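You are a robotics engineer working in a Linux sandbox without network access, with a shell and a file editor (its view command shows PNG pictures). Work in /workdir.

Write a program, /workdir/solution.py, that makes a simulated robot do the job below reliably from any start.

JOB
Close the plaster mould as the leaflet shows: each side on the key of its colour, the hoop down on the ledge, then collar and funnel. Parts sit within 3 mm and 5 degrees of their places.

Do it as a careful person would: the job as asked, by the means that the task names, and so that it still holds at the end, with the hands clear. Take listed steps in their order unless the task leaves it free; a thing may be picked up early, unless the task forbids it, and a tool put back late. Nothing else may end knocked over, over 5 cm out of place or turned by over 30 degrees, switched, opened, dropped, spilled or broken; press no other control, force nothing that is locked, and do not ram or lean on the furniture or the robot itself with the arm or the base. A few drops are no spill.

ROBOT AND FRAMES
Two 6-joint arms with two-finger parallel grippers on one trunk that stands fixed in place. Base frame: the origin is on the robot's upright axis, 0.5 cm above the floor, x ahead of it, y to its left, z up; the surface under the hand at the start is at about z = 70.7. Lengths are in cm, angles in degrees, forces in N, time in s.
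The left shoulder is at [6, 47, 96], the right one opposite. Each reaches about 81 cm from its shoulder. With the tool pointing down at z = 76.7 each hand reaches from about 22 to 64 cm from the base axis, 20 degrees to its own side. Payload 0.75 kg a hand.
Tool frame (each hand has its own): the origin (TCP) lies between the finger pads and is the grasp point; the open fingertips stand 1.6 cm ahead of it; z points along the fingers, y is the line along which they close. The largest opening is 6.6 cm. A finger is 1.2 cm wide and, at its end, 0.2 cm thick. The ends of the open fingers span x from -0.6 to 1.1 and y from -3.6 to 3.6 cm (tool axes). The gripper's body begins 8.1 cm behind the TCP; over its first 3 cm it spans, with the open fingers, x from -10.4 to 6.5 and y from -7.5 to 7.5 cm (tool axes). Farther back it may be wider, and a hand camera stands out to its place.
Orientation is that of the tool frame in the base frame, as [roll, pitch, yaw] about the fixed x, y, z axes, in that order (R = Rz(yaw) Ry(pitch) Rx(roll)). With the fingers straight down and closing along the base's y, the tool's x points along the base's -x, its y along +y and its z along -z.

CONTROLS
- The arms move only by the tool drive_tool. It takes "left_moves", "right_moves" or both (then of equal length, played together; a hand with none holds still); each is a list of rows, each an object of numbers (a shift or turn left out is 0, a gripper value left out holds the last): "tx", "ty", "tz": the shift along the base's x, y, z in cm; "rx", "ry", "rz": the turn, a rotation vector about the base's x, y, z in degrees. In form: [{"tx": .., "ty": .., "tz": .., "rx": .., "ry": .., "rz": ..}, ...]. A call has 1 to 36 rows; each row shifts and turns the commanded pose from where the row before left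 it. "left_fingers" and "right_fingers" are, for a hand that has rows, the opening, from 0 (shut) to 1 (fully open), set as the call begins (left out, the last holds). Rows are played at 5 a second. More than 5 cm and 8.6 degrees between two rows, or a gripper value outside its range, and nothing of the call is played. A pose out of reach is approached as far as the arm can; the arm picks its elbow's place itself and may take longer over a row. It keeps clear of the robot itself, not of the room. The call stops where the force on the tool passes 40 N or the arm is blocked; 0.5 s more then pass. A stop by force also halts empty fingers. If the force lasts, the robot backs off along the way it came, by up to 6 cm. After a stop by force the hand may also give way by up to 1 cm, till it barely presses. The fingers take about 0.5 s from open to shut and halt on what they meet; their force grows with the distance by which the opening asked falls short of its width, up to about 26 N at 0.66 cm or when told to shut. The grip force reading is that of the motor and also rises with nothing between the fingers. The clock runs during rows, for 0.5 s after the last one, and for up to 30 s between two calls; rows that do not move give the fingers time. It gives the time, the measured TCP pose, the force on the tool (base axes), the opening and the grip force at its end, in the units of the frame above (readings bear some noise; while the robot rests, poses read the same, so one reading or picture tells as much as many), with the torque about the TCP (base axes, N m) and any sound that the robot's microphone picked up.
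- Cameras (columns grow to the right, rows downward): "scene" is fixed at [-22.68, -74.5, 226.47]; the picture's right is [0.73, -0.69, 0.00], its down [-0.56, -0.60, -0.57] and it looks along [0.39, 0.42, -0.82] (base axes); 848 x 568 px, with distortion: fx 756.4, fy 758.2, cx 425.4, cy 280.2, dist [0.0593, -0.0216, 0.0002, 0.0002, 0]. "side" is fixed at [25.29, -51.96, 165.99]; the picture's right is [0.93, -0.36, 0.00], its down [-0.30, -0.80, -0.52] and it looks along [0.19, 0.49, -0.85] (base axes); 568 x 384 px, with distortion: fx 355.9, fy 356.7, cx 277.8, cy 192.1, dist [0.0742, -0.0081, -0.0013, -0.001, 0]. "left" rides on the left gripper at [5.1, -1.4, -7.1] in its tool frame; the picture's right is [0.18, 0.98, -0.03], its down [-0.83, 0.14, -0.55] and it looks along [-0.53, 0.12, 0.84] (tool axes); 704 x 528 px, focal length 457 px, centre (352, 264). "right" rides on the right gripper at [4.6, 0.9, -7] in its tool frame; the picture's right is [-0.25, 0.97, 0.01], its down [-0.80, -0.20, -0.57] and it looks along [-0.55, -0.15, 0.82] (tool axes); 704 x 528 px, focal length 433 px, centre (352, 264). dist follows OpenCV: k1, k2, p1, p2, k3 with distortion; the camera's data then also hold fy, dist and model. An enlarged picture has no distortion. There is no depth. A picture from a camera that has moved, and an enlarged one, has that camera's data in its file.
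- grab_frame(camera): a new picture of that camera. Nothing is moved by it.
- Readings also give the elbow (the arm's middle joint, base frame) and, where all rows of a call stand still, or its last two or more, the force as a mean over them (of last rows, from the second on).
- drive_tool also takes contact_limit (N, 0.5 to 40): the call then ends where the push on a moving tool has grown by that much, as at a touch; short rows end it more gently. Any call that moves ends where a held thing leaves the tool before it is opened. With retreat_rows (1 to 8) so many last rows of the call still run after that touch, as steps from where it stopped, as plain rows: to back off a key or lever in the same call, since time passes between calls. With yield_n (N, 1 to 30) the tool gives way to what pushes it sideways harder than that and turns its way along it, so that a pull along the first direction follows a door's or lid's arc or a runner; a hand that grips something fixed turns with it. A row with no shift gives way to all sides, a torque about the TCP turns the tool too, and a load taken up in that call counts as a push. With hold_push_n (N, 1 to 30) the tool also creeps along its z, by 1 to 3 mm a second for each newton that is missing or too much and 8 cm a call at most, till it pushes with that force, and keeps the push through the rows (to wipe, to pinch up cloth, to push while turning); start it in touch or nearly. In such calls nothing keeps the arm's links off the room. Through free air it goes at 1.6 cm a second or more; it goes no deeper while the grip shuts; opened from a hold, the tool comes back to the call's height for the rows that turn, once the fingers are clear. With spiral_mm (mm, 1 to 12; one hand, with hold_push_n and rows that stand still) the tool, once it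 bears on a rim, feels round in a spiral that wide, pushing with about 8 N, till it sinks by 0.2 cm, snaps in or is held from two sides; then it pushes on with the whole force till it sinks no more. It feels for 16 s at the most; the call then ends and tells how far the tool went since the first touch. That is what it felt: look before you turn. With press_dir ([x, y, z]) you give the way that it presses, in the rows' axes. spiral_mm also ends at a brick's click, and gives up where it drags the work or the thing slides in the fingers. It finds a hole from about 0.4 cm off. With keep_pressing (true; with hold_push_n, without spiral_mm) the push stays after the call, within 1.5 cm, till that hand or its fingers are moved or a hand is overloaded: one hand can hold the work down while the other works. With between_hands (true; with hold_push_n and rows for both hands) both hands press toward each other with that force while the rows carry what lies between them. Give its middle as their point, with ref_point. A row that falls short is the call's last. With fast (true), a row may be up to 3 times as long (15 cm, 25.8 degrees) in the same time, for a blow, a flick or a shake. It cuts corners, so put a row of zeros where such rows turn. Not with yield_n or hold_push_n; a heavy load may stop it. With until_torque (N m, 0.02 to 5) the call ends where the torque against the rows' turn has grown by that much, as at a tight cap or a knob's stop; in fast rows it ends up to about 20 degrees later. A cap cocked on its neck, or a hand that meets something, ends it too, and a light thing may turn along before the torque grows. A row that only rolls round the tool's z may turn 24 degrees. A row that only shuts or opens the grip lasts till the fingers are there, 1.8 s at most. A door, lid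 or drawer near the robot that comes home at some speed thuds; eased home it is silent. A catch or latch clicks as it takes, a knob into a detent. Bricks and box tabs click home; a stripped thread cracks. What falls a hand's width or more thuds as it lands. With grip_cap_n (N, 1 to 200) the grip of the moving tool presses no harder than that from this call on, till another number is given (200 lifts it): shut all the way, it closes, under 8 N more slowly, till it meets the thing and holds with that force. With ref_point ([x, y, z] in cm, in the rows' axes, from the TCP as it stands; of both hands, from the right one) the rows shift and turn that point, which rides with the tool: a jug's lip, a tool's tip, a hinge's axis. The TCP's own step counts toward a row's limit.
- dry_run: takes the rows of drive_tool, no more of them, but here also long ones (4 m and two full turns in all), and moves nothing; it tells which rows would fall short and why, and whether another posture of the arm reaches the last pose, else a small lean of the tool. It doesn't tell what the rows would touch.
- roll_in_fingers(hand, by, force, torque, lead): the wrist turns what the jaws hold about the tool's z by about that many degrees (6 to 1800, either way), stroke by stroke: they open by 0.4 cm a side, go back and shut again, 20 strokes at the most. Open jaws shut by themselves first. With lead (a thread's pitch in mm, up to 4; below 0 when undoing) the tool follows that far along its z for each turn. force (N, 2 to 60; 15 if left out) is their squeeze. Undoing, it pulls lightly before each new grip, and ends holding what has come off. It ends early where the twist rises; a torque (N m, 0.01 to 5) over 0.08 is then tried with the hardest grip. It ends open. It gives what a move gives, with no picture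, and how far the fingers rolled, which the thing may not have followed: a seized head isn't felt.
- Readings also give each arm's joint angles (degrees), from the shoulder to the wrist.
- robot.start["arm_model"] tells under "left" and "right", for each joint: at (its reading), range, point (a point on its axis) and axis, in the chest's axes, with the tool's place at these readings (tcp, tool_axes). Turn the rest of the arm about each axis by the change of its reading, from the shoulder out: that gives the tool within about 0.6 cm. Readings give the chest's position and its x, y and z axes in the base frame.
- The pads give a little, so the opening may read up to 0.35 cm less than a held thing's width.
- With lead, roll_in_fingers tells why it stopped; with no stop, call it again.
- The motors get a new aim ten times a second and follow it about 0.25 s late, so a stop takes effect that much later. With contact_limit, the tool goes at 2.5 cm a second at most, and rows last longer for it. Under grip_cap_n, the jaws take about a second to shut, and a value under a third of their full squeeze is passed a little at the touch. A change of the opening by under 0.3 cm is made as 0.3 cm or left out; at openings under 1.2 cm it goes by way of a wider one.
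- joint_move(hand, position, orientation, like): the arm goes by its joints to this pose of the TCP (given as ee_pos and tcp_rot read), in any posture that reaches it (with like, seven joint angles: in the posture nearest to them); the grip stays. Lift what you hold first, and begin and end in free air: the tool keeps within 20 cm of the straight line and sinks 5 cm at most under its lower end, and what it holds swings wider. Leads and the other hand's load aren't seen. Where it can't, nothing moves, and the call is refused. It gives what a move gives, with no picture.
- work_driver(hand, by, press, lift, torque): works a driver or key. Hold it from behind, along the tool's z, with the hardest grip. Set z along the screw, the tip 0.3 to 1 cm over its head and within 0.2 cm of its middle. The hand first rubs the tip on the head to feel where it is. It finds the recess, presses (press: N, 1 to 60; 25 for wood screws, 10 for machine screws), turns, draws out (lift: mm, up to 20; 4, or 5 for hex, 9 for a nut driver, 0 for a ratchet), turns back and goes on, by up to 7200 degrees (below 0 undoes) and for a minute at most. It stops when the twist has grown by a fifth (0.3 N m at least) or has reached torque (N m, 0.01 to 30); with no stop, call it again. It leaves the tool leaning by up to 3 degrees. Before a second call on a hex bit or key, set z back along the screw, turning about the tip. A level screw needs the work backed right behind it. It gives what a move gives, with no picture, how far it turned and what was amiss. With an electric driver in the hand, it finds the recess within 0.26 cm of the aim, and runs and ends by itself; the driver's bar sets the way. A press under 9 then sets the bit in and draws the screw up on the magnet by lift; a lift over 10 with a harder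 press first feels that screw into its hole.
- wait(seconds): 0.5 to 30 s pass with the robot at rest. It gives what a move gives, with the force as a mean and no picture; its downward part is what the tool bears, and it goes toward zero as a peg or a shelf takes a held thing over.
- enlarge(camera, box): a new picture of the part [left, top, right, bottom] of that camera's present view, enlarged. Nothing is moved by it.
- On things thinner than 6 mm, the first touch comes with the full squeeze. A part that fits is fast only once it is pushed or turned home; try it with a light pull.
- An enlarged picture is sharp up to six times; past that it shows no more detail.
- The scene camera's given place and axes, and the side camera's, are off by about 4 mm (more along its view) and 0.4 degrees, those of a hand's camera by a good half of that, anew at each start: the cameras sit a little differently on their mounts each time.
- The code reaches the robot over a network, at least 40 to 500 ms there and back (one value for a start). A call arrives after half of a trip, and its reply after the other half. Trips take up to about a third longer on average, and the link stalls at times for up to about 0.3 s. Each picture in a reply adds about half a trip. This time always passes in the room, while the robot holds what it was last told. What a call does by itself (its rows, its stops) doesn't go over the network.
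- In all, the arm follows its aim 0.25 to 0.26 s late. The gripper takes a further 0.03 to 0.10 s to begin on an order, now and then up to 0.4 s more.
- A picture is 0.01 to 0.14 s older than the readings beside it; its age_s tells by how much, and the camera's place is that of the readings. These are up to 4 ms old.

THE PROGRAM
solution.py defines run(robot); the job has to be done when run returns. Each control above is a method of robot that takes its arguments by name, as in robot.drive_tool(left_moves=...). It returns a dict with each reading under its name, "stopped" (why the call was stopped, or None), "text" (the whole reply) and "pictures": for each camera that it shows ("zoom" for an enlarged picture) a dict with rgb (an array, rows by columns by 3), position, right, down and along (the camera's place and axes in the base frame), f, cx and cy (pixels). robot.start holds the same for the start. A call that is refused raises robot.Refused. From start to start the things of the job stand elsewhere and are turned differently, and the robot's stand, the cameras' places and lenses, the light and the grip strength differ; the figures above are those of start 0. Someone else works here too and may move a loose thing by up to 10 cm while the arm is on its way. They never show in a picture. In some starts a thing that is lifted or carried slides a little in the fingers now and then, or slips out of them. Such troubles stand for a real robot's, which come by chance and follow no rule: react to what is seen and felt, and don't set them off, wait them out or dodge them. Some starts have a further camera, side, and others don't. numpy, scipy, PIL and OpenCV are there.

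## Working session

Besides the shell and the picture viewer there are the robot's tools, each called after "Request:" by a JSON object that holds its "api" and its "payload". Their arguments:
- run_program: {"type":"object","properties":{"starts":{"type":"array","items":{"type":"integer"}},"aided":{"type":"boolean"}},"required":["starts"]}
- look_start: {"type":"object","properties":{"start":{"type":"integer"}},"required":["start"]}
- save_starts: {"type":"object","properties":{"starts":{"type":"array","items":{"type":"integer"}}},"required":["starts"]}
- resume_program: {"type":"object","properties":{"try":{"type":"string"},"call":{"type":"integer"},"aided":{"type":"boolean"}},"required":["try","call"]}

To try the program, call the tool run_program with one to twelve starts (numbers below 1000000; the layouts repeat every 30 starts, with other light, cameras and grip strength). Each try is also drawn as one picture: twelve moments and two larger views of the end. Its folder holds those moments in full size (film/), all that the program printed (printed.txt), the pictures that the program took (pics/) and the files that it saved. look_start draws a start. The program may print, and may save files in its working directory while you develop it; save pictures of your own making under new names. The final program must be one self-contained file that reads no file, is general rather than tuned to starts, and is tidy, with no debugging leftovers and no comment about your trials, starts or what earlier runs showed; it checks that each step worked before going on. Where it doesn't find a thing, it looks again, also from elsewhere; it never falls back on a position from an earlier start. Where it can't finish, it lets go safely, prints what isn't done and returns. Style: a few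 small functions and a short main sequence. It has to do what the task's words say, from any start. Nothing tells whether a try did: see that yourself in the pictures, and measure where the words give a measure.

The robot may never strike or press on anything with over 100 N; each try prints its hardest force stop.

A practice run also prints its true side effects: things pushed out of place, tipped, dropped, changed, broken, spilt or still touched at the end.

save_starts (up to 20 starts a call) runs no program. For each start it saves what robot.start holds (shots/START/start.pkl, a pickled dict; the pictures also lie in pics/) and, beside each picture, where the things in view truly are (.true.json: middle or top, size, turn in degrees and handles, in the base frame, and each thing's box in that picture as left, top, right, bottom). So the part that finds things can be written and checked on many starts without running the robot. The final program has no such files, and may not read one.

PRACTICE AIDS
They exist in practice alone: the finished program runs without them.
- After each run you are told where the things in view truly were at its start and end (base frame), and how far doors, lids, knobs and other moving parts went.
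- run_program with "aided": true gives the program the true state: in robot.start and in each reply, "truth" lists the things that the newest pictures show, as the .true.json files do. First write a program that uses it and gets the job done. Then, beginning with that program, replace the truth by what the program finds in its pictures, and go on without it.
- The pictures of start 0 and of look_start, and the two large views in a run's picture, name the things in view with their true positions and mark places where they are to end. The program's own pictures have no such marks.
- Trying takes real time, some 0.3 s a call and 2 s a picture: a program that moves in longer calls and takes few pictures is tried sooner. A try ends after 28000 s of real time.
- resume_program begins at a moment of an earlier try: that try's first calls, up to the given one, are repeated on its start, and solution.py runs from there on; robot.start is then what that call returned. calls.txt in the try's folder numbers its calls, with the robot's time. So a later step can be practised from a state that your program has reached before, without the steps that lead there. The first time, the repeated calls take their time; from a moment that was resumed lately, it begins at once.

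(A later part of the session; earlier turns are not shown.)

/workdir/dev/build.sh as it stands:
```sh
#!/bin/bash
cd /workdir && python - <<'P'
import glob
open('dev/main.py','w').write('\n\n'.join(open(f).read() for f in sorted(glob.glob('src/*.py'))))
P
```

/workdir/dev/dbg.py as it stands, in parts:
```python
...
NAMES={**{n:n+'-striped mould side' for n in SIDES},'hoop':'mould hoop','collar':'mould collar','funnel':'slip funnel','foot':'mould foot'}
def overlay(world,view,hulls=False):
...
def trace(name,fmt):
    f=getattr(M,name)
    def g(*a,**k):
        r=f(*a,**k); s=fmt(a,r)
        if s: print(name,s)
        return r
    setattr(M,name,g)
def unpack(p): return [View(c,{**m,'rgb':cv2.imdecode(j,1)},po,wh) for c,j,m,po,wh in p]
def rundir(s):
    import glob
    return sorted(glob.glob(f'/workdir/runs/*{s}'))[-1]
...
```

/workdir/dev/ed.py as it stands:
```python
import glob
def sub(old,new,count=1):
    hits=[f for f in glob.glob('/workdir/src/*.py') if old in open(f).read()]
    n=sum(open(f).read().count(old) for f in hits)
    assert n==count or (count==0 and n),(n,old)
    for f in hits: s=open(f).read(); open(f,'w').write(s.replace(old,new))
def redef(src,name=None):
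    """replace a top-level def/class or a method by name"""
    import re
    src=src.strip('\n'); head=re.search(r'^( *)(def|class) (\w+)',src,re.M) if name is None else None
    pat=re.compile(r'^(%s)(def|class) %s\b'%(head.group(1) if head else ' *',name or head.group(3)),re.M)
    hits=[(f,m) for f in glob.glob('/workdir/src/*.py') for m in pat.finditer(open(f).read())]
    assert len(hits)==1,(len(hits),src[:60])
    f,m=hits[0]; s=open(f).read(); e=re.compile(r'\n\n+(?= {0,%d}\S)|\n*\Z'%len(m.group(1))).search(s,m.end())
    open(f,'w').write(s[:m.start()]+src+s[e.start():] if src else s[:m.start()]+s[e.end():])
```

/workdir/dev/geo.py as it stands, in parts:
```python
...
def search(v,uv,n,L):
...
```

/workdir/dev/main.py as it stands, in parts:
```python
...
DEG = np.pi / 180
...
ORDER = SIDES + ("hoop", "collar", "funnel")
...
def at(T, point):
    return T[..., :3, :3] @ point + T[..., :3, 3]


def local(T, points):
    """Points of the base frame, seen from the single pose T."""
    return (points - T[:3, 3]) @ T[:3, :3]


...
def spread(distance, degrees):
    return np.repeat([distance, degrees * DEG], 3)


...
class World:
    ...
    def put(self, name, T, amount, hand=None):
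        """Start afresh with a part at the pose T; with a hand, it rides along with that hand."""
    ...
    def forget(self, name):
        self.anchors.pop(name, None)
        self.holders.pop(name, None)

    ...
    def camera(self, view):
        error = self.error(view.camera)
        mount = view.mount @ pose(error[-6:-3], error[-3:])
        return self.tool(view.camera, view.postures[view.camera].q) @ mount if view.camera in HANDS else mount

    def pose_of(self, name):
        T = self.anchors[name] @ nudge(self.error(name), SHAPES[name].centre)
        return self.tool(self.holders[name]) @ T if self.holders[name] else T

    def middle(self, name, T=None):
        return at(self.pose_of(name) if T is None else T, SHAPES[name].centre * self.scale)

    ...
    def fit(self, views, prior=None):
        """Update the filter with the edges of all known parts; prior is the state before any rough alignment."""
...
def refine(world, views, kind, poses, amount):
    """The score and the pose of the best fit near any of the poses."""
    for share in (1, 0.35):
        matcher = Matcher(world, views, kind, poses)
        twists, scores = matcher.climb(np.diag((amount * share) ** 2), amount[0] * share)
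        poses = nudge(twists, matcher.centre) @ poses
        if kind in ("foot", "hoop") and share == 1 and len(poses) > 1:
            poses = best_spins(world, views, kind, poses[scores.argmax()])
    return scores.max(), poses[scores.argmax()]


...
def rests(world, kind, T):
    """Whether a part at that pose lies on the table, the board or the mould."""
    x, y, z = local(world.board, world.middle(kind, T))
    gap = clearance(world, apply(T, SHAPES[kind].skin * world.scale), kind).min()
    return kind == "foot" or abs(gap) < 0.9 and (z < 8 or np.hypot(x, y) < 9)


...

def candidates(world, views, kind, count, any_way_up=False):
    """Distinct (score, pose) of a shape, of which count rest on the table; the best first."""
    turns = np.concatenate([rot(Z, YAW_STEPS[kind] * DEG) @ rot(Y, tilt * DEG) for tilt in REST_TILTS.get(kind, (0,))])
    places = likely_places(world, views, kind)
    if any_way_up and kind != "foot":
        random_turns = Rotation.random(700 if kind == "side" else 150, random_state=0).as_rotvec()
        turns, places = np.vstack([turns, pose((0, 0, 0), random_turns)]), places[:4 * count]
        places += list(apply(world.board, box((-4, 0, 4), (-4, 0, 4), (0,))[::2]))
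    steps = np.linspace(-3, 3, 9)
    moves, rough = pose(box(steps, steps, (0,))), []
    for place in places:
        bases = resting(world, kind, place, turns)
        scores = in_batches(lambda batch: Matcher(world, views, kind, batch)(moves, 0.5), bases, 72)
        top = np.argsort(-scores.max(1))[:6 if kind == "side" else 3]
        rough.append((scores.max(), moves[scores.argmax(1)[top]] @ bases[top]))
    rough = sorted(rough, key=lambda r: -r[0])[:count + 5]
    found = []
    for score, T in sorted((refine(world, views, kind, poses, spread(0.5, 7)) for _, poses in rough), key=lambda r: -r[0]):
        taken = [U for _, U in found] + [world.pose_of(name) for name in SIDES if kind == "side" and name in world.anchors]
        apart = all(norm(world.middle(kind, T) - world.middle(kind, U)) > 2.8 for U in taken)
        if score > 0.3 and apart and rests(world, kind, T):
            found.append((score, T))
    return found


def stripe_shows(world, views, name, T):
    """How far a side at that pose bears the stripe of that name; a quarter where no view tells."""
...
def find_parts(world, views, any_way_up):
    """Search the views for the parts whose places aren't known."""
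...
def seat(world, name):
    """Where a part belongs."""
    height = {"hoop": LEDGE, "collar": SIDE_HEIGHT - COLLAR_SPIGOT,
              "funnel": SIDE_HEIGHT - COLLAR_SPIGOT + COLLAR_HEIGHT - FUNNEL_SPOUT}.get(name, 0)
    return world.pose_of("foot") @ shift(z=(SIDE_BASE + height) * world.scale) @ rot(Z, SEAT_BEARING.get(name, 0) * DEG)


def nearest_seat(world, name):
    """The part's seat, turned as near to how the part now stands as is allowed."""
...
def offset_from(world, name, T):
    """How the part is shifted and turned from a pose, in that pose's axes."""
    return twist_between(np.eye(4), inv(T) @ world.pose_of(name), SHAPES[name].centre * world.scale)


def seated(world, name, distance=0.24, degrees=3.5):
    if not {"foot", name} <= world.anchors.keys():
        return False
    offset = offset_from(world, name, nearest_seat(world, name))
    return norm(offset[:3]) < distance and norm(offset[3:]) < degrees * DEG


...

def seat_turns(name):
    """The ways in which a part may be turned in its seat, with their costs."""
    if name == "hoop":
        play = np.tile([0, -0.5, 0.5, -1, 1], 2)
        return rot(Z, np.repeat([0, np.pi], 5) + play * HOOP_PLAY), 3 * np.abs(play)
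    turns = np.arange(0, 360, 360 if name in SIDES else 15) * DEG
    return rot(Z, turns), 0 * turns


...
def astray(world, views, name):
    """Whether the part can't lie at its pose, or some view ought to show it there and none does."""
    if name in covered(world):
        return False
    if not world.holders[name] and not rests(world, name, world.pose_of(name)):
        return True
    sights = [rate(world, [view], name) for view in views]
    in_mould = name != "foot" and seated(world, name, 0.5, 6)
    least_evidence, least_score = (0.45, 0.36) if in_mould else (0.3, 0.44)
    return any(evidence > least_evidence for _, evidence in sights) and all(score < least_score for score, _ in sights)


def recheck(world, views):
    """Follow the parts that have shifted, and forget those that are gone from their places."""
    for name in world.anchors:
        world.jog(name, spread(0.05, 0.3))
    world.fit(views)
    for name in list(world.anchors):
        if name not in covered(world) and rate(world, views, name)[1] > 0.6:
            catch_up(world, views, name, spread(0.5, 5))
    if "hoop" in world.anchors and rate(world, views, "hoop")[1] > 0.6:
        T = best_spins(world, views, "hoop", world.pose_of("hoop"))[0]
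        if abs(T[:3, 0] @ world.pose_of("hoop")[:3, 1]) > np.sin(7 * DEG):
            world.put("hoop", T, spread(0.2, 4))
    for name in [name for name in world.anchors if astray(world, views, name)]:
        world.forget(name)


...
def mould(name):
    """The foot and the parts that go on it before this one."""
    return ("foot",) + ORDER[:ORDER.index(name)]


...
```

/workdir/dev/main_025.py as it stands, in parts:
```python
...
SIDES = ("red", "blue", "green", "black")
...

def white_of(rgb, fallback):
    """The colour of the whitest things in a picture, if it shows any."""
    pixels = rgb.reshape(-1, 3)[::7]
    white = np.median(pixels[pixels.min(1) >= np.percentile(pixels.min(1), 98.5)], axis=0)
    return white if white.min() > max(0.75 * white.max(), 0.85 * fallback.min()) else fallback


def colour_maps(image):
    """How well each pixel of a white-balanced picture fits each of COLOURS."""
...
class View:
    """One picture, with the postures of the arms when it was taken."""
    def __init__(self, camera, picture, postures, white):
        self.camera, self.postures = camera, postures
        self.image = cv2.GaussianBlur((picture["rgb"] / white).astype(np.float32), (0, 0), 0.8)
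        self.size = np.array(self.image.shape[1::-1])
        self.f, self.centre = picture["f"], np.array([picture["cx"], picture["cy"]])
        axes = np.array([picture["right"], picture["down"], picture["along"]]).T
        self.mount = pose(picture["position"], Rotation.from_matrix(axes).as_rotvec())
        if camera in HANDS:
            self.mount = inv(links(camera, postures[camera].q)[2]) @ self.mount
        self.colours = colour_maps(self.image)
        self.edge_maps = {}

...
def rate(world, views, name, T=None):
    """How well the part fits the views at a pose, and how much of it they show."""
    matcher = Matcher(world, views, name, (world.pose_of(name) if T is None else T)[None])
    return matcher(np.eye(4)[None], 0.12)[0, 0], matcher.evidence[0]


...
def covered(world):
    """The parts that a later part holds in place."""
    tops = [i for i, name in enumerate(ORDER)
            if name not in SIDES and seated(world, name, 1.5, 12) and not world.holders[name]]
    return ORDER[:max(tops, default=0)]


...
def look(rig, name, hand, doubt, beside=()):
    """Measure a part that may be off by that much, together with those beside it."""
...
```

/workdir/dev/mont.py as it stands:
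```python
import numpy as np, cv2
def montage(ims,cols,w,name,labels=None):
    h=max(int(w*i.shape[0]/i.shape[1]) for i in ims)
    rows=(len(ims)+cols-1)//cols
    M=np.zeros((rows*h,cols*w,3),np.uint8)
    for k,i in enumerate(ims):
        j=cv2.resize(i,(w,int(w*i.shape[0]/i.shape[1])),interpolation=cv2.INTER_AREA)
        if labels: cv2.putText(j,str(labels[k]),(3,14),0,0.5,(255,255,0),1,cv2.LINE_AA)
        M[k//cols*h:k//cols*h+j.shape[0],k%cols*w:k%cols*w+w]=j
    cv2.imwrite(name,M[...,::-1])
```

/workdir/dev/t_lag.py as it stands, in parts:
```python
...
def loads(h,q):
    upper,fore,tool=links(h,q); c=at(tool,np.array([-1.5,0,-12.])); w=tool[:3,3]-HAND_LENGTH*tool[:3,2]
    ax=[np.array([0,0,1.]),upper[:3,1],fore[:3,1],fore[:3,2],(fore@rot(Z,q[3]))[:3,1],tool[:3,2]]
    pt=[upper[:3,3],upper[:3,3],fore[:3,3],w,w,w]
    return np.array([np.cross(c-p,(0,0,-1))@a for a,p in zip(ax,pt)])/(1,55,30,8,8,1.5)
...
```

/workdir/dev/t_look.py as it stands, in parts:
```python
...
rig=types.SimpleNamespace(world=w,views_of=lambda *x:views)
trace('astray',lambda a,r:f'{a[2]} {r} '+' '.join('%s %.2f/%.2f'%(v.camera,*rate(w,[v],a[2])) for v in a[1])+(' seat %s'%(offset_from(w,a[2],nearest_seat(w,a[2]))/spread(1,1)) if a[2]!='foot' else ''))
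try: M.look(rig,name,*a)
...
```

```bash
cd /workdir && export OMP_NUM_THREADS=1 OPENBLAS_NUM_THREADS=1 && python - <<'P'
import sys; sys.path.insert(0,'dev')
from ed import *
redef('''
def white_of(rgb, fallback):
    """The colour of the whitest things in a picture that aren't overexposed, if it shows any."""
    pixels = rgb.reshape(-1, 3)[::7]
    whiteness = pixels.min(1) * (pixels.max(1) < 250)
    white = np.median(pixels[whiteness >= np.percentile(whiteness, 98.5)], axis=0)
    return white if white.min() > max(0.68 * white.max(), 0.85 * fallback.min()) else fallback
''')
sub("self.colours = colour_maps(self.image)","self.colours = colour_maps(np.minimum(self.image, np.float32(255 / white.max())))")
P
dev/build.sh
cat > dev/t_white.py <<'P'
import sys,pickle,glob,re,types; sys.path.insert(0,'dev')
from dbg import *
import main_025 as O
for r in sys.argv[1:]:
    d=rundir('_start'+r) if '_' not in r else rundir(r)
    fs=sorted(f for f in glob.glob(d+'/dbg/*.pkl') if re.search(r'/\d+\.pkl',f))
    white={c:white_of(cv2.imread(f)[...,::-1],np.full(3,190.)) for c in ('left','right','scene','side') for f in glob.glob(f'{d}/pics/000_{c}.png')}
    rows=[]
    for i,f in enumerate(fs):
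        try: w,name,a,k,p,truth=pickle.load(open(f,'rb'))
        except Exception: continue
        pics=[(c,{**m,'rgb':cv2.imdecode(j,1)},po,wh) for c,j,m,po,wh in p]
        for c,pic,po,wh in pics: white[c]=white_of(pic['rgb'],white[c])
        if i%3: continue
        w=pickle.loads(w)
        old=[O.View(*x) for x in pics]; new=[View(c,pic,po,white[c]) for c,pic,po,wh in pics]
        try: M.look(types.SimpleNamespace(world=w,views_of=lambda *x:new),name,*a)
        except Setback as e: print('  SETBACK',f,e)
        for n in (name,*(a[2] if len(a)>2 else ())):
            if n in covered(w): continue
            for o,v in zip(old,new):
                s,e=rate(w,[v],n)
                if e>0.3: rows.append(('side' if n in SIDES else n,rate(w,[o],n)[0],s))
    out=r
    for kind in ('foot','side','hoop','collar','funnel'):
        A=np.array([x[1:] for x in rows if x[0]==kind])
        if len(A): out+=' | %s %.2f>%.2f lo %.2f>%.2f'%(kind[:4],*A.mean(0),*np.percentile(A,10,axis=0))
    print(out,flush=True)
P
(python dev/t_white.py 028_start307 201 204 213 221 244 > v/w1.txt 2>&1 & python dev/t_white.py 222 245 256 277 207 233 > v/w2.txt 2>&1; wait); cat v/w1.txt v/w2.txt
```

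```text
028_start307 | foot 0.71>0.75 lo 0.63>0.65 | side 0.72>0.78 lo 0.55>0.69 | hoop 0.81>0.81 lo 0.77>0.76 | coll 0.68>0.77 lo 0.55>0.69 | funn 0.67>0.71 lo 0.51>0.53
201 | foot 0.72>0.73 lo 0.69>0.70 | side 0.80>0.80 lo 0.71>0.72 | hoop 0.78>0.80 lo 0.70>0.72 | coll 0.74>0.75 lo 0.64>0.64 | funn 0.73>0.73 lo 0.66>0.66
204 | foot 0.73>0.73 lo 0.69>0.69 | side 0.76>0.76 lo 0.64>0.65 | hoop 0.81>0.80 lo 0.76>0.76 | coll 0.75>0.75 lo 0.68>0.68 | funn 0.75>0.75 lo 0.70>0.70
  SETBACK /workdir/runs/023_start213/dbg/334.pkl the collar part isn't where it was expected
213 | foot 0.68>0.68 lo 0.60>0.61 | side 0.69>0.72 lo 0.52>0.56 | hoop 0.76>0.76 lo 0.71>0.71 | coll 0.75>0.76 lo 0.63>0.64 | funn 0.67>0.67 lo 0.58>0.58
221 | foot 0.73>0.73 lo 0.56>0.63 | side 0.79>0.80 lo 0.70>0.70 | hoop 0.80>0.80 lo 0.75>0.76 | coll 0.73>0.74 lo 0.65>0.65 | funn 0.70>0.73 lo 0.54>0.57
244 | foot 0.68>0.69 lo 0.58>0.59 | side 0.78>0.78 lo 0.65>0.67 | hoop 0.81>0.81 lo 0.76>0.76 | coll 0.63>0.64 lo 0.51>0.52 | funn 0.67>0.69 lo 0.56>0.57
222 | foot 0.67>0.70 lo 0.60>0.66 | side 0.76>0.79 lo 0.64>0.66 | hoop 0.77>0.78 lo 0.73>0.73 | coll 0.73>0.76 lo 0.62>0.60 | funn 0.74>0.75 lo 0.72>0.72
245 | foot 0.69>0.69 lo 0.58>0.59 | side 0.78>0.78 lo 0.61>0.65 | hoop 0.79>0.79 lo 0.75>0.75 | coll 0.77>0.77 lo 0.74>0.73 | funn 0.72>0.73 lo 0.69>0.70
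256 | foot 0.72>0.72 lo 0.68>0.68 | side 0.80>0.80 lo 0.68>0.69 | hoop 0.77>0.77 lo 0.68>0.68 | coll 0.71>0.71 lo 0.69>0.69 | funn 0.71>0.72 lo 0.60>0.60
277 | foot 0.73>0.73 lo 0.69>0.69 | side 0.79>0.80 lo 0.69>0.69 | hoop 0.83>0.83 lo 0.77>0.77 | coll 0.69>0.69 lo 0.46>0.47 | funn 0.72>0.73 lo 0.60>0.60
207 | foot 0.67>0.67 lo 0.54>0.54 | side 0.80>0.80 lo 0.72>0.72 | hoop 0.75>0.76 lo 0.63>0.63 | coll 0.69>0.70 lo 0.63>0.63 | funn 0.65>0.65 lo 0.50>0.52
  SETBACK /workdir/runs/025_start233/dbg/177.pkl the black part isn't in the fingers
233 | foot 0.71>0.71 lo 0.59>0.59 | side 0.76>0.77 lo 0.60>0.64 | hoop 0.82>0.82 lo 0.79>0.79 | coll 0.73>0.73 lo 0.68>0.68 | funn 0.70>0.71 lo 0.58>0.58
```

```bash
cd /workdir && export OMP_NUM_THREADS=1 OPENBLAS_NUM_THREADS=1 && cp dev/main.py dev/main_before.py && python - <<'P'
import sys; sys.path.insert(0,'dev')
from ed import *
sub('''share == 1 and len(poses) > 1:''','''share == 1 and kind not in world.anchors:''')
sub('''def candidates(world, views, kind, count, any_way_up=False):''','''def places_in_mould(world, kind):
    """The poses that the missing parts of a kind would have in the closed mould."""
    if "foot" not in world.anchors:
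        return [world.board] if kind == "foot" else []
    return [seat(world, name) for name in (SIDES if kind == "side" else (kind,)) if name not in world.anchors]


def candidates(world, views, kind, count, any_way_up=False):''')
sub('''    rough = sorted(rough, key=lambda r: -r[0])[:count + 5]
    found = []
    for score, T in sorted((refine(world, views, kind, poses, spread(0.5, 7)) for _, poses in rough), key=lambda r: -r[0]):
''','''    guesses = [poses for _, poses in sorted(rough, key=lambda r: -r[0])[:count + 5]]
    if any_way_up:
        guesses += [T[None] for T in places_in_mould(world, kind)]
    found = []
    for score, T in sorted((refine(world, views, kind, poses, spread(0.5, 7)) for poses in guesses), key=lambda r: -r[0]):
''')
sub("any_way_up","thorough",0)
P
dev/build.sh
cat > dev/t_refind.py <<'P'
import sys,pickle,glob; sys.path.insert(0,'dev')
from dbg import *
import main_before as B
for f in sys.argv[1:]:
    w0,p,truth=pickle.load(open(f,'rb')); views=unpack(p); recheck(w0,views)
    inm=[n for n in ORDER if seated(w0,n,.4,5)]
    print(f[5:],inm,'missing',[n for n in NAMES if n not in w0.anchors])
    if not inm: continue
    find_parts(w0,views,True)
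    for lost in (['foot'],['foot',inm[min(2,len(inm)-1)]],inm[-1:]):
        for tag,fp in (('old',B.find_parts),('new',find_parts)):
            w=pickle.loads(pickle.dumps(w0))
            for n in lost: w.forget(n)
            fp(w,views,False); fp(w,views,True); w.fit(views)
            def d(n):
                o=offset_from(w,n,w0.pose_of(n)); return '%.2f/%.0f'%(norm(o[:3]),norm(o[3:])/DEG)
            print('   ',tag,{n:d(n) if n in w.anchors else None for n in lost},end='')
        print(flush=True)
P
ls runs/02[2458]_*/dbg/*_survey.pkl | grep -v "/0[0-4][0-9]_" | tr '\n' ' '; echo; time python dev/t_refind.py runs/028_start307/dbg/264_survey.pkl
```

```text
028_start307/dbg/264_survey.pkl ['red', 'blue', 'black'] missing []
    old {'foot': None}    new {'foot': '0.32/0'}
    old {'foot': None, 'black': None}    new {'foot': '0.32/0', 'black': '0.02/1'}
    old {'black': '0.01/1'}    new {'black': '0.01/1'}
real	5m40.563s
user	5m29.500s
sys	0m7.842s
```

```bash
cd /workdir && export OMP_NUM_THREADS=1 OPENBLAS_NUM_THREADS=1 && cat > dev/t_refind2.py <<'P'
import sys,pickle,glob; sys.path.insert(0,'dev')
from dbg import *
def show(tag,w): print(tag,'foot',w.middle('foot') if 'foot' in w.anchors else None,*[n[:3]+str(offset_from(w,n,nearest_seat(w,n))[:3]) for n in ORDER if seated(w,n,1.5,12)],flush=True)
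for f in sys.argv[1:]:
  for fresh in (0,1):
    w,p,truth=pickle.load(open(f,'rb'))
    if fresh: p=[(c,j,m,po,white_of(cv2.imdecode(j,1),np.full(3,190.))) for c,j,m,po,wh in p]
    views=unpack(p); print(f,'new white' if fresh else 'old white')
    show(' before ',w); print('   foot',*['%.2f/%.2f'%rate(w,[v],'foot') for v in views])
    recheck(w,views); show(' recheck',w); w.fit(views); show(' fit    ',w)
    if fresh:
        w.forget('foot'); s,T=refine(w,views,'foot',w.board[None],spread(.5,7)); w.put('foot',T,spread(.3,4)); show(' refound %.2f'%s,w); w.fit(views); show(' fit    ',w)
P
python dev/t_refind2.py runs/028_start307/dbg/264_survey.pkl; ls runs/02[2458]_*/dbg/*_survey.pkl | grep -v "dbg/0[0-9][0-9]_" | tr '\n' ' '
```

```text
runs/028_start307/dbg/264_survey.pkl old white
 before  foot [57.97 18.86 73.62] red[0.18 0.02 0.02] blu[ 0.05 -0.13  0.02] gre[-0.03 -0.12  0.03] bla[0.1  0.1  0.03]
   foot 0.40/0.54 0.60/0.41 0.49/0.24 0.32/0.19 0.55/0.40 0.33/0.39 0.00/0.00 0.00/0.00
 recheck foot [57.86 18.6  73.72] red[ 0.08  0.31 -0.06] blu[ 0.36 -0.05 -0.06] gre[ 0.09 -0.44 -0.07] bla[-0.2  -0.1  -0.03]
 fit     foot [57.93 18.89 73.69] red[ 0.21  0.05 -0.01] blu[ 0.05 -0.2  -0.02] gre[-0.05 -0.13 -0.03] bla[ 0.08  0.03 -0.01]
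runs/028_start307/dbg/264_survey.pkl new white
 before  foot [57.97 18.86 73.62] red[0.18 0.02 0.02] blu[ 0.05 -0.13  0.02] gre[-0.03 -0.12  0.03] bla[0.1  0.1  0.03]
   foot 0.63/0.54 0.60/0.41 0.48/0.24 0.27/0.19 0.57/0.40 0.61/0.39 0.00/0.00 0.00/0.00
 recheck foot [57.88 18.68 73.67] red[ 0.1   0.33 -0.01] blu[ 0.29  0.01 -0.01] gre[ 0.06 -0.27 -0.01] bla[-0.12  0.06  0.02]
 fit     foot [57.94 18.9  73.68] red[ 0.21  0.07 -0.  ] blu[ 0.06 -0.18 -0.01] gre[-0.05 -0.1  -0.02] bla[ 0.08  0.04 -0.01]
 refound 0.62 foot [57.89 18.74 73.68] red[0.13 0.3  0.  ] blu[ 0.21 -0.04 -0.01] gre[ 0.02 -0.18 -0.02] bla[-0.08  0.05  0.  ]
 fit     foot [57.93 18.9  73.68] red[ 0.2   0.08 -0.  ] blu[ 0.05 -0.19 -0.01] gre[-0.05 -0.1  -0.02] bla[ 0.08  0.05 -0.01]
runs/022_start202/dbg/214_survey.pkl runs/022_start210/dbg/195_survey.pkl runs/022_start210/dbg/373_survey.pkl runs/022_start212/dbg/209_survey.pkl runs/022_start216/dbg/362_survey.pkl runs/022_start216/dbg/545_survey.pkl runs/024_start247/dbg/139_survey.pkl runs/024_start247/dbg/149_survey.pkl runs/024_start247/dbg/159_survey.pkl runs/024_start247/dbg/169_survey.pkl runs/024_start247/dbg/191_survey.pkl runs/024_start247/dbg/201_survey.pkl runs/024_start247/dbg/211_survey.pkl runs/024_start247/dbg/221_survey.pkl runs/024_start247/dbg/243_survey.pkl runs/024_start247/dbg/253_survey.pkl runs/024_start247/dbg/263_survey.pkl runs/024_start247/dbg/273_survey.pkl runs/024_start247/dbg/479_survey.pkl runs/024_start247/dbg/521_survey.pkl runs/024_start247/dbg/531_survey.pkl runs/024_start247/dbg/541_survey.pkl runs/024_start247/dbg/551_survey.pkl runs/024_start247/dbg/573_survey.pkl runs/024_start247/dbg/583_survey.pkl runs/024_start247/dbg/593_survey.pkl runs/024_start247/dbg/603_survey.pkl runs/024_start247/dbg/625_survey.pkl runs/024_start247/dbg/635_survey.pkl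 runs/024_start247/dbg/645_survey.pkl runs/024_start247/dbg/655_survey.pkl runs/024_start247/dbg/677_survey.pkl runs/024_start247/dbg/687_survey.pkl runs/024_start247/dbg/697_survey.pkl runs/024_start247/dbg/707_survey.pkl runs/024_start247/dbg/729_survey.pkl runs/024_start247/dbg/739_survey.pkl runs/024_start247/dbg/749_survey.pkl runs/024_start247/dbg/759_survey.pkl runs/024_start247/dbg/781_survey.pkl runs/024_start247/dbg/791_survey.pkl runs/024_start247/dbg/801_survey.pkl runs/024_start247/dbg/811_survey.pkl runs/024_start247/dbg/833_survey.pkl runs/024_start247/dbg/843_survey.pkl runs/024_start247/dbg/853_survey.pkl runs/024_start247/dbg/863_survey.pkl runs/024_start247/dbg/885_survey.pkl runs/024_start247/dbg/895_survey.pkl runs/024_start247/dbg/905_survey.pkl runs/024_start247/dbg/915_survey.pkl runs/024_start247/dbg/937_survey.pkl runs/024_start247/dbg/947_survey.pkl runs/024_start247/dbg/957_survey.pkl runs/024_start247/dbg/967_survey.pkl runs/024_start250/dbg/256_survey.pkl runs/024_start253/dbg/312_survey.pkl runs/024_start255/dbg/116_survey.pkl runs/025_start233/dbg/201_survey.pkl runs/025_start235/dbg/198_survey.pkl runs/025_start277/dbg/250_survey.pkl runs/028_start304/dbg/253_survey.pkl runs/028_start307/dbg/264_survey.pkl 
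```

```bash
cd /workdir && export OMP_NUM_THREADS=1 OPENBLAS_NUM_THREADS=1 && cat > dev/t_ghost.py <<'P'
import sys,pickle,glob; sys.path.insert(0,'dev')
from dbg import *
for f in sys.argv[1:]:
    res=[]
    for fresh in (0,1):
        w,p,truth=pickle.load(open(f,'rb'))
        if fresh:
            d=f.split('/dbg')[0]; q=[]
            white={c:white_of(cv2.imread(g)[...,::-1],np.full(3,190.)) for c in ('left','right','scene','side') for g in glob.glob(f'{d}/pics/000_{c}.png')}
            for c,j,m,po,wh in p: white[c]=white_of(cv2.imdecode(j,1),white.get(c,wh)); q.append((c,j,m,po,white[c]))
            p=q
        views=unpack(p); recheck(w,views); find_parts(w,views,False); w.fit(views); res.append({n:w.middle(n) for n in w.anchors})
    worst=max(norm(res[0][n]-res[1][n]) for n in res[0].keys()&res[1].keys())
    ghosts=[]
    for n in ORDER:
        if seated(w,n,1.5,12): continue
        u=pickle.loads(pickle.dumps(w)); u.forget(n); kind='side' if n in SIDES else n
        if not rests(u,kind,seat(u,n)): continue
        s,T=refine(u,views,kind,seat(u,n)[None],spread(.5,7))
        if s>0.3 and rests(u,kind,T): ghosts.append('%s %.2f/%.2f'%(n,s,stripe_shows(u,views,n,T) if n in SIDES else 0))
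    print(f[14:17],f[22:25],'old miss',[n for n in NAMES if n not in res[0]],'new miss',[n for n in NAMES if n not in res[1]],'%.2f'%worst,ghosts,flush=True)
P
A=$(for d in runs/02[2458]_*; do ls $d/dbg/*_survey.pkl | head -1; done); B=$(ls runs/02[2458]_*/dbg/*_survey.pkl | grep -v "dbg/0[0-9][0-9]_" | grep -v start247)
L=$(echo $A $B | tr ' ' '\n'); (python dev/t_ghost.py $(echo "$L" | awk 'NR%2') > v/g1.txt 2>&1 & python dev/t_ghost.py $(echo "$L" | awk 'NR%2==0') > v/g2.txt 2>&1; wait); sort v/g1.txt v/g2.txt
```

```text
Still running in the background as job /tmp/bash_jobs.1000/b792287dbfeb (pid 15809).
```

```bash
cd /workdir && sort v/g1.txt v/g2.txt
```

```text
201 012 old miss [] new miss [] 0.01 []
202 012 old miss [] new miss [] 0.01 []
202 214 old miss [] new miss [] 0.01 []
204 012 old miss [] new miss [] 0.01 []
207 012 old miss [] new miss [] 0.03 []
210 012 old miss [] new miss [] 0.04 []
210 195 old miss [] new miss [] 0.00 ['black 0.36/0.02']
210 373 old miss [] new miss [] 0.01 []
212 012 old miss [] new miss [] 0.06 []
212 209 old miss [] new miss [] 0.00 []
216 012 old miss [] new miss [] 0.01 []
216 362 old miss [] new miss [] 0.00 []
216 545 old miss [] new miss ['collar'] 0.74 ['collar 0.74/0.00']
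219 012 old miss [] new miss [] 0.01 []
228 012 old miss [] new miss [] 0.03 []
229 012 old miss [] new miss [] 0.02 []
230 012 old miss [] new miss [] 0.02 []
233 012 old miss [] new miss [] 0.01 []
233 201 old miss [] new miss [] 0.00 ['black 0.39/0.15']
235 012 old miss [] new miss [] 0.01 []
235 198 old miss [] new miss [] 0.01 []
236 012 old miss [] new miss [] 0.01 []
238 012 old miss [] new miss [] 0.04 []
244 012 old miss [] new miss [] 0.02 []
245 012 old miss [] new miss [] 0.02 []
247 012 old miss [] new miss [] 0.05 []
250 012 old miss [] new miss [] 0.01 []
250 256 old miss [] new miss [] 0.00 []
253 012 old miss [] new miss [] 0.02 []
253 312 old miss [] new miss [] 0.01 []
255 012 old miss [] new miss [] 0.01 []
255 116 old miss [] new miss [] 0.00 []
256 012 old miss [] new miss [] 0.03 []
257 012 old miss [] new miss [] 0.02 []
277 012 old miss [] new miss [] 0.01 []
277 250 old miss [] new miss [] 0.01 []
304 012 old miss [] new miss [] 0.02 []
304 253 old miss [] new miss [] 0.03 []
307 012 old miss [] new miss [] 0.03 []
307 264 old miss [] new miss [] 0.01 []
```

```bash
cd /workdir && export OMP_NUM_THREADS=1 OPENBLAS_NUM_THREADS=1 && grep -A14 -B6 "^\[545" runs/022_start216/log.txt | cut -c1-150 | head -24; cat > dev/t_x.py <<'P'
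import sys,pickle,glob; sys.path.insert(0,'dev')
from dbg import *
from mont import montage
f='runs/022_start216/dbg/545_survey.pkl'
trace('astray',lambda a,r:f'{a[2]} {r} '+' '.join('%.2f/%.2f'%rate(w,[v],a[2]) for v in a[1]) if a[2] in('collar','funnel','hoop') else '')
def show(tag): print(tag,*[n[:3]+str((offset_from(w,n,nearest_seat(w,n))/spread(1,1)).round(1)) for n in ORDER[4:] if n in w.anchors])
for fresh in (0,1):
    w,p,truth=pickle.load(open(f,'rb'))
    if fresh: p=[(c,j,m,po,white_of(cv2.imdecode(j,1),wh)) for c,j,m,po,wh in p]
    print([x[4] for x in p[:4]])
    views=unpack(p); show('before'); recheck(w,views); show('recheck'); find_parts(w,views,False); w.fit(views); show('fit')
def crop(v):
    im=overlay(w,v); c=v.pixels(local(w.camera(v),at(w.pose_of('foot'),np.array([0,0,9.])))); r=int(13*v.f/norm(w.camera(v)[:3,3]-w.middle('foot')))
    return cv2.resize(cv2.getRectSubPix(im,(2*r,2*r),tuple(map(float,c))),(360,360),interpolation=cv2.INTER_CUBIC)
montage([crop(v) for v in views],4,360,'v/a.jpg',[v.camera for v in views])
P
python dev/t_x.py
```

```text
[512 742s] PLAN collar right seat 0.0 L40 C0 b-40 z1.7 w3.19 cam-
[516 748s]  look collar lesiri 0.70/2.3 chg (0.09 -0.01 -0.84|2.5 -4.5 0.6) seat (-0.06 -0.29 1.06|1.7 -4.2 0.0) 
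[517 752s] STOPPED drive_tool stopped in row 4 (right hand): the held thing left the tool; the commanded pose is now the measured one
[517 752s] SETBACK follow the right arm didn't get there: stopped in row 4 (right hand): the held thing left the tool; the commanded pose is now the m
[521 755s]  look collar lesiri 0.24/2.6 chg (1.90 2.93 2.05|16.7 32.3 1.0) 
[521 755s] SETBACK look the collar part isn't in the fingers
[545 784s] recheck missing ['collar']
[545 784s] survey ['black', 'blue', 'collar', 'foot', 'funnel', 'green', 'hoop', 'red']
[545 784s] PLAN funnel right seat 1.2 L40 C0 b-170 z4.5 w0.50 cam-
[551 804s]  look funnel scsiri 0.81/2.6 chg (0.01 -0.00 -0.02|-0.1 0.3 -0.1) 
[555 808s]  look funnel scsiri 0.77/2.1 chg (0.00 -0.00 -0.00|0.0 0.0 -0.1) 
[557 812s]  grip 0.28 23.2
[561 814s]  look funnel scsiri 0.77/1.3 chg (0.00 0.07 0.10|0.3 -0.5 -7.8) 
[561 814s] PLAN funnel right seat 0.0 L40 C1 b-161 z4.4 w0.48 cam-
[565 821s]  look funnel lesiri 0.69/2.1 chg (-0.10 -0.11 0.08|0.2 -0.2 0.5) seat (0.06 -0.09 3.25|-0.6 -1.2 -0.0) 
[571 828s]  look funnel lesiri 0.63/2.0 chg (0.02 0.02 0.06|-0.0 -0.2 1.0) seat (0.00 0.01 1.91|-0.0 -0.3 0.0) 
[575 833s]  look funnel lesiri 0.62/1.9 chg (-0.03 -0.03 -0.05|-0.0 0.1 -0.3) seat (0.08 -0.11 -0.02|-0.1 -0.0 0.0) 
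[579 837s]  look funnel lesiri 0.63/1.9 chg (-0.01 0.04 0.05|0.1 -0.0 0.6) seat (0.05 -0.02 -0.05|0.1 0.1 -0.0) 
[584 844s]  look funnel lesiri 0.73/2.7 chg (-0.00 0.01 -0.01|-0.1 0.4 0.7) seat (0.04 -0.01 -0.07|-0.0 0.5 0.0) 
[589 850s]  look funnel lerisi 0.74/2.7 chg (0.00 0.00 -0.00|0.0 0.0 0.0) seat (-0.00 0.01 -0.03|-0.0 0.4 0.0) 
[589 850s] END red(0.12 0.00 -0.07|0.0 0.5 -0.4) blue(0.13 -0.10 -0.03|0.2 0.2 -1.2) green(0.06 -0.08 0.03|0.1 -0.1 -0.3) black(0.04 -0.04 0.01|-0.1 0
[array([231., 240., 209.]), array([228., 236., 206.]), array([230., 237., 206.]), array([224., 227., 196.])]
before hoo[ 0.   0.   0.   0.2  0.3 -0. ] fun[ 32.7  18.2 -11.3   0.1  -0.2   0. ]
astray hoop False 0.52/0.57 0.62/0.59 0.37/0.34 0.42/0.59 0.54/0.57 0.66/0.59 0.34/0.31 0.40/0.59
astray funnel False 0.55/1.00 0.75/0.61 0.65/1.00 0.48/1.00 0.00/0.00 0.82/1.00 0.64/1.00 0.49/1.00
recheck hoo[ 0.6 -0.1 -0.6  0.1  0.1  0. ] fun[ 32.1  18.  -12.    0.1  -0.2  -0. ]
fit hoo[ 0.5 -0.1 -0.6  0.1  0.2 -0. ] col[-0.5  0.  -0.6 -0.5 -0.  -0. ] fun[ 32.2  18.1 -12.1   0.1  -0.5   0. ]
[array([231., 240., 209.]), array([228., 236., 206.]), array([231., 237., 206.]), array([224., 226., 196.])]
before hoo[ 0.   0.   0.   0.2  0.3 -0. ] fun[ 32.7  18.2 -11.3   0.1  -0.2   0. ]
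astray hoop False 0.55/0.57 0.65/0.60 0.44/0.36 0.43/0.50 0.58/0.59 0.67/0.60 0.39/0.33 0.42/0.50
astray funnel False 0.55/1.00 0.75/0.61 0.65/1.00 0.48/1.00 0.00/0.00 0.82/1.00 0.64/1.00 0.49/1.00
recheck hoo[ 0.2 -0.  -0.5  0.9  0.5  0. ] fun[ 32.4  18.2 -12.    0.1  -0.2   0. ]
fit hoo[ 0.  -0.  -0.   0.2  0.  -0. ] fun[ 32.7  18.3 -11.5   0.   -0.4   0. ]
```

View /workdir/v/a.jpg

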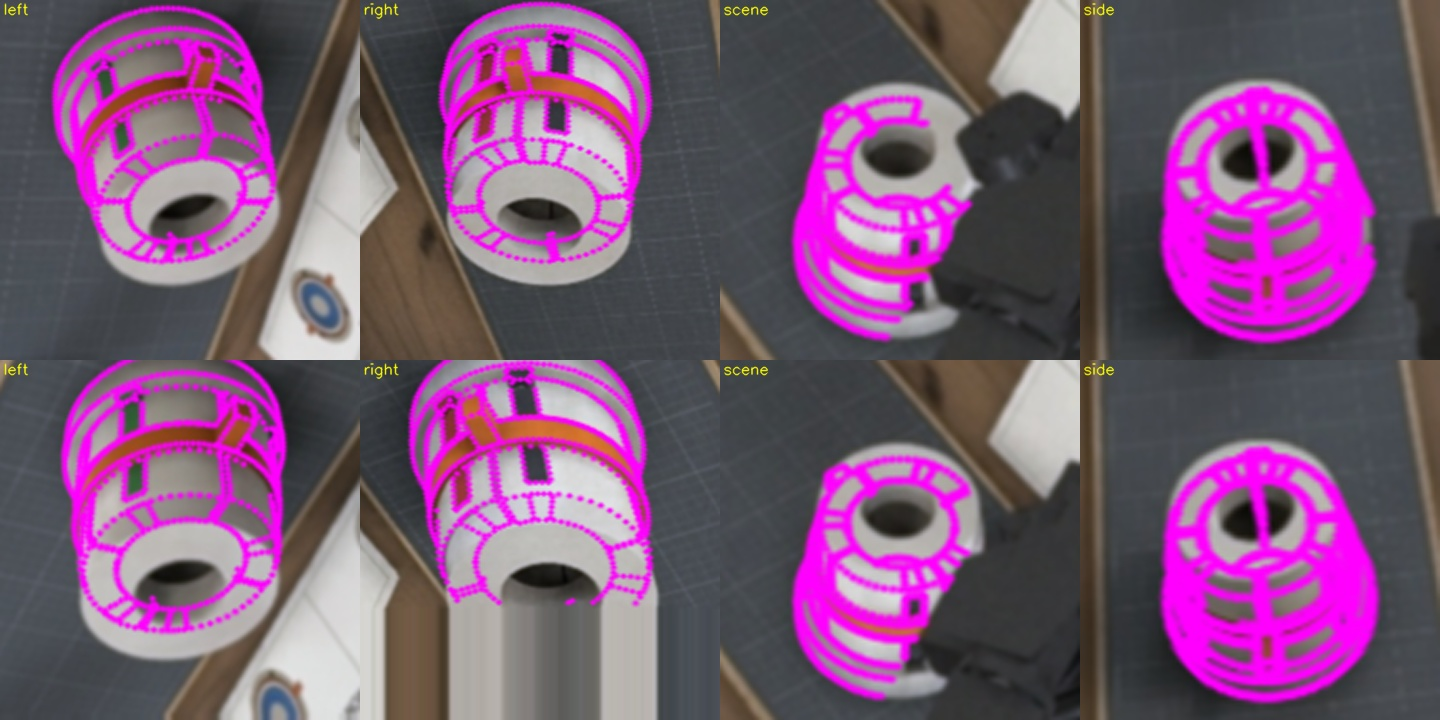

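```bash
cd /workdir && export OMP_NUM_THREADS=1 OPENBLAS_NUM_THREADS=1 && python - <<'P'
import sys; sys.path.insert(0,'dev')
from ed import *
sub('''def seat_turns(name):''','''def buried(world, name):
    """Whether others sit in their seats on the part, and so vouch for its place."""
    if name == "foot":
        return any(seated(world, side, 0.5, 6) and not world.holders[side] for side in SIDES)
    return name in covered(world)


def seat_turns(name):''')
sub('''    if name in covered(world):
        return False''','''    if buried(world, name):
        return False''')
sub('''    for name in list(world.anchors):
        if name not in covered(world) and rate(world, views, name)[1] > 0.6:''','''    for name in ORDER + ("foot",):
        if name in world.anchors and not buried(world, name) and rate(world, views, name)[1] > 0.6:''')
P
dev/build.sh
cat > dev/t_mid.py <<'P'
import sys,pickle,glob; sys.path.insert(0,'dev')
from dbg import *
import main_before as B
def state(w,names): return ' '.join('%.2f'%norm(offset_from(w,n,nearest_seat(w,n))[:3]) if {n,'foot'}<=w.anchors.keys() else '--' for n in names)
for f in sys.argv[1:]:
    out=f[14:17]+' '+f[22:25]
    for tag,rc in (('old',B.recheck),('new',recheck)):
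        w,p,truth=pickle.load(open(f,'rb')); names=[n for n in ORDER if seated(w,n,1,10)]
        views=unpack([(c,j,m,po,white_of(cv2.imdecode(j,1),wh*.75)) for c,j,m,po,wh in p])
        if tag=='old': out+=' before '+state(w,names)
        rc(w,views); w.fit(views); out+=f' | {tag} '+state(w,names)
    print(out,flush=True)
P
L=$(ls runs/02[2458]_*/dbg/*_survey.pkl | grep -v "dbg/0[0-9][0-9]_" | grep -v start247); (python dev/t_mid.py $(echo "$L" | awk 'NR%2') > v/g1.txt 2>&1 & python dev/t_mid.py $(echo "$L" | awk 'NR%2==0') > v/g2.txt 2>&1; wait); sort v/g1.txt v/g2.txt
```

```text
202 214 before 0.06 0.03 0.08 0.10 | old 0.08 0.07 0.10 0.10 | new 0.08 0.07 0.08 0.10
210 195 before 0.14 0.09 | old 0.13 0.08 | new 0.13 0.08
210 373 before 0.11 0.09 0.10 0.13 0.07 | old 0.12 0.16 0.16 0.13 0.08 | new 0.11 0.13 0.14 0.14 0.07
212 209 before 0.13 0.08 0.08 | old 0.13 0.12 0.08 | new 0.13 0.10 0.08
216 362 before 0.11 0.22 | old 0.10 0.21 | new 0.10 0.21
216 545 before 0.11 0.16 0.12 0.08 0.03 | old 0.14 0.18 0.09 0.08 0.03 | new 0.13 0.19 0.13 0.13 0.03
233 201 before 0.10 0.10 0.10 | old 0.10 0.17 0.11 | new 0.10 0.15 0.09
235 198 before 0.19 0.03 0.11 | old 0.18 0.05 0.12 | new 0.18 0.05 0.12
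250 256 before 0.04 0.08 0.11 0.10 0.23 | old 0.02 0.09 0.11 0.13 0.21 | new 0.02 0.09 0.11 0.13 0.21
253 312 before 0.07 0.01 0.08 0.09 0.12 0.07 | old 0.07 0.04 0.12 0.09 0.10 0.08 | new 0.06 0.02 0.10 0.09 0.10 0.08
255 116 before 0.04 | old 0.04 | new 0.04
277 250 before 0.03 0.15 0.03 0.11 | old 0.03 0.13 0.02 0.10 | new 0.03 0.14 0.01 0.11
304 253 before 0.10 0.10 0.11 0.10 | old 0.12 0.17 0.09 0.13 | new 0.11 0.17 0.08 0.12
307 264 before 0.18 0.14 0.13 0.14 | old 0.22 0.19 0.11 0.09 | new 0.21 0.19 0.12 0.08
```

```bash
cd /workdir && dev/build.sh && cp dev/main.py solution.py && cp dev/main.py dev/main_029.py && diff dev/main_025.py solution.py; md5sum solution.py
```

```text
324c324
<     """The colour of the whitest things in a picture, if it shows any."""
---
>     """The colour of the whitest things in a picture that aren't overexposed, if it shows any."""
326,327c326,328
<     white = np.median(pixels[pixels.min(1) >= np.percentile(pixels.min(1), 98.5)], axis=0)
<     return white if white.min() > max(0.75 * white.max(), 0.85 * fallback.min()) else fallback
---
>     whiteness = pixels.min(1) * (pixels.max(1) < 250)
>     white = np.median(pixels[whiteness >= np.percentile(whiteness, 98.5)], axis=0)
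>     return white if white.min() > max(0.68 * white.max(), 0.85 * fallback.min()) else fallback
356c357
<         self.colours = colour_maps(self.image)
---
>         self.colours = colour_maps(np.minimum(self.image, np.float32(255 / white.max())))
631c632
<         if kind in ("foot", "hoop") and share == 1 and len(poses) > 1:
---
>         if kind in ("foot", "hoop") and share == 1 and kind not in world.anchors:
710c711,718
< def candidates(world, views, kind, count, any_way_up=False):
---
> def places_in_mould(world, kind):
>     """The poses that the missing parts of a kind would have in the closed mould."""
>     if "foot" not in world.anchors:
>         return [world.board] if kind == "foot" else []
>     return [seat(world, name) for name in (SIDES if kind == "side" else (kind,)) if name not in world.anchors]
> 
> 
> def candidates(world, views, kind, count, thorough=False):
714c722
<     if any_way_up and kind != "foot":
---
>     if thorough and kind != "foot":
725c733,735
<     rough = sorted(rough, key=lambda r: -r[0])[:count + 5]
---
>     guesses = [poses for _, poses in sorted(rough, key=lambda r: -r[0])[:count + 5]]
>     if thorough:
>         guesses += [T[None] for T in places_in_mould(world, kind)]
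727c737
<     for score, T in sorted((refine(world, views, kind, poses, spread(0.5, 7)) for _, poses in rough), key=lambda r: -r[0]):
---
>     for score, T in sorted((refine(world, views, kind, poses, spread(0.5, 7)) for poses in guesses), key=lambda r: -r[0]):
770c780
< def find_parts(world, views, any_way_up):
---
> def find_parts(world, views, thorough):
774c784
<             for score, T in candidates(world, views, name, 1, any_way_up)[:1]:
---
>             for score, T in candidates(world, views, name, 1, thorough)[:1]:
779c789
<              for score, T in (candidates(world, views, "side", len(missing), any_way_up) if missing else [])]
---
>              for score, T in (candidates(world, views, "side", len(missing), thorough) if missing else [])]
1050a1061,1067
> def buried(world, name):
>     """Whether others sit in their seats on the part, and so vouch for its place."""
>     if name == "foot":
>         return any(seated(world, side, 0.5, 6) and not world.holders[side] for side in SIDES)
>     return name in covered(world)
> 
> 
1401c1418
<     if name in covered(world):
---
>     if buried(world, name):
1416,1417c1433,1434
<     for name in list(world.anchors):
<         if name not in covered(world) and rate(world, views, name)[1] > 0.6:
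---
>     for name in ORDER + ("foot",):
>         if name in world.anchors and not buried(world, name) and rate(world, views, name)[1] > 0.6:
1510c1527
<             find_parts(world, kept, any_way_up=index > 1)
---
>             find_parts(world, kept, thorough=index > 1)
73bcb38191e4ab3b97c0d30e15439de1  solution.py
```

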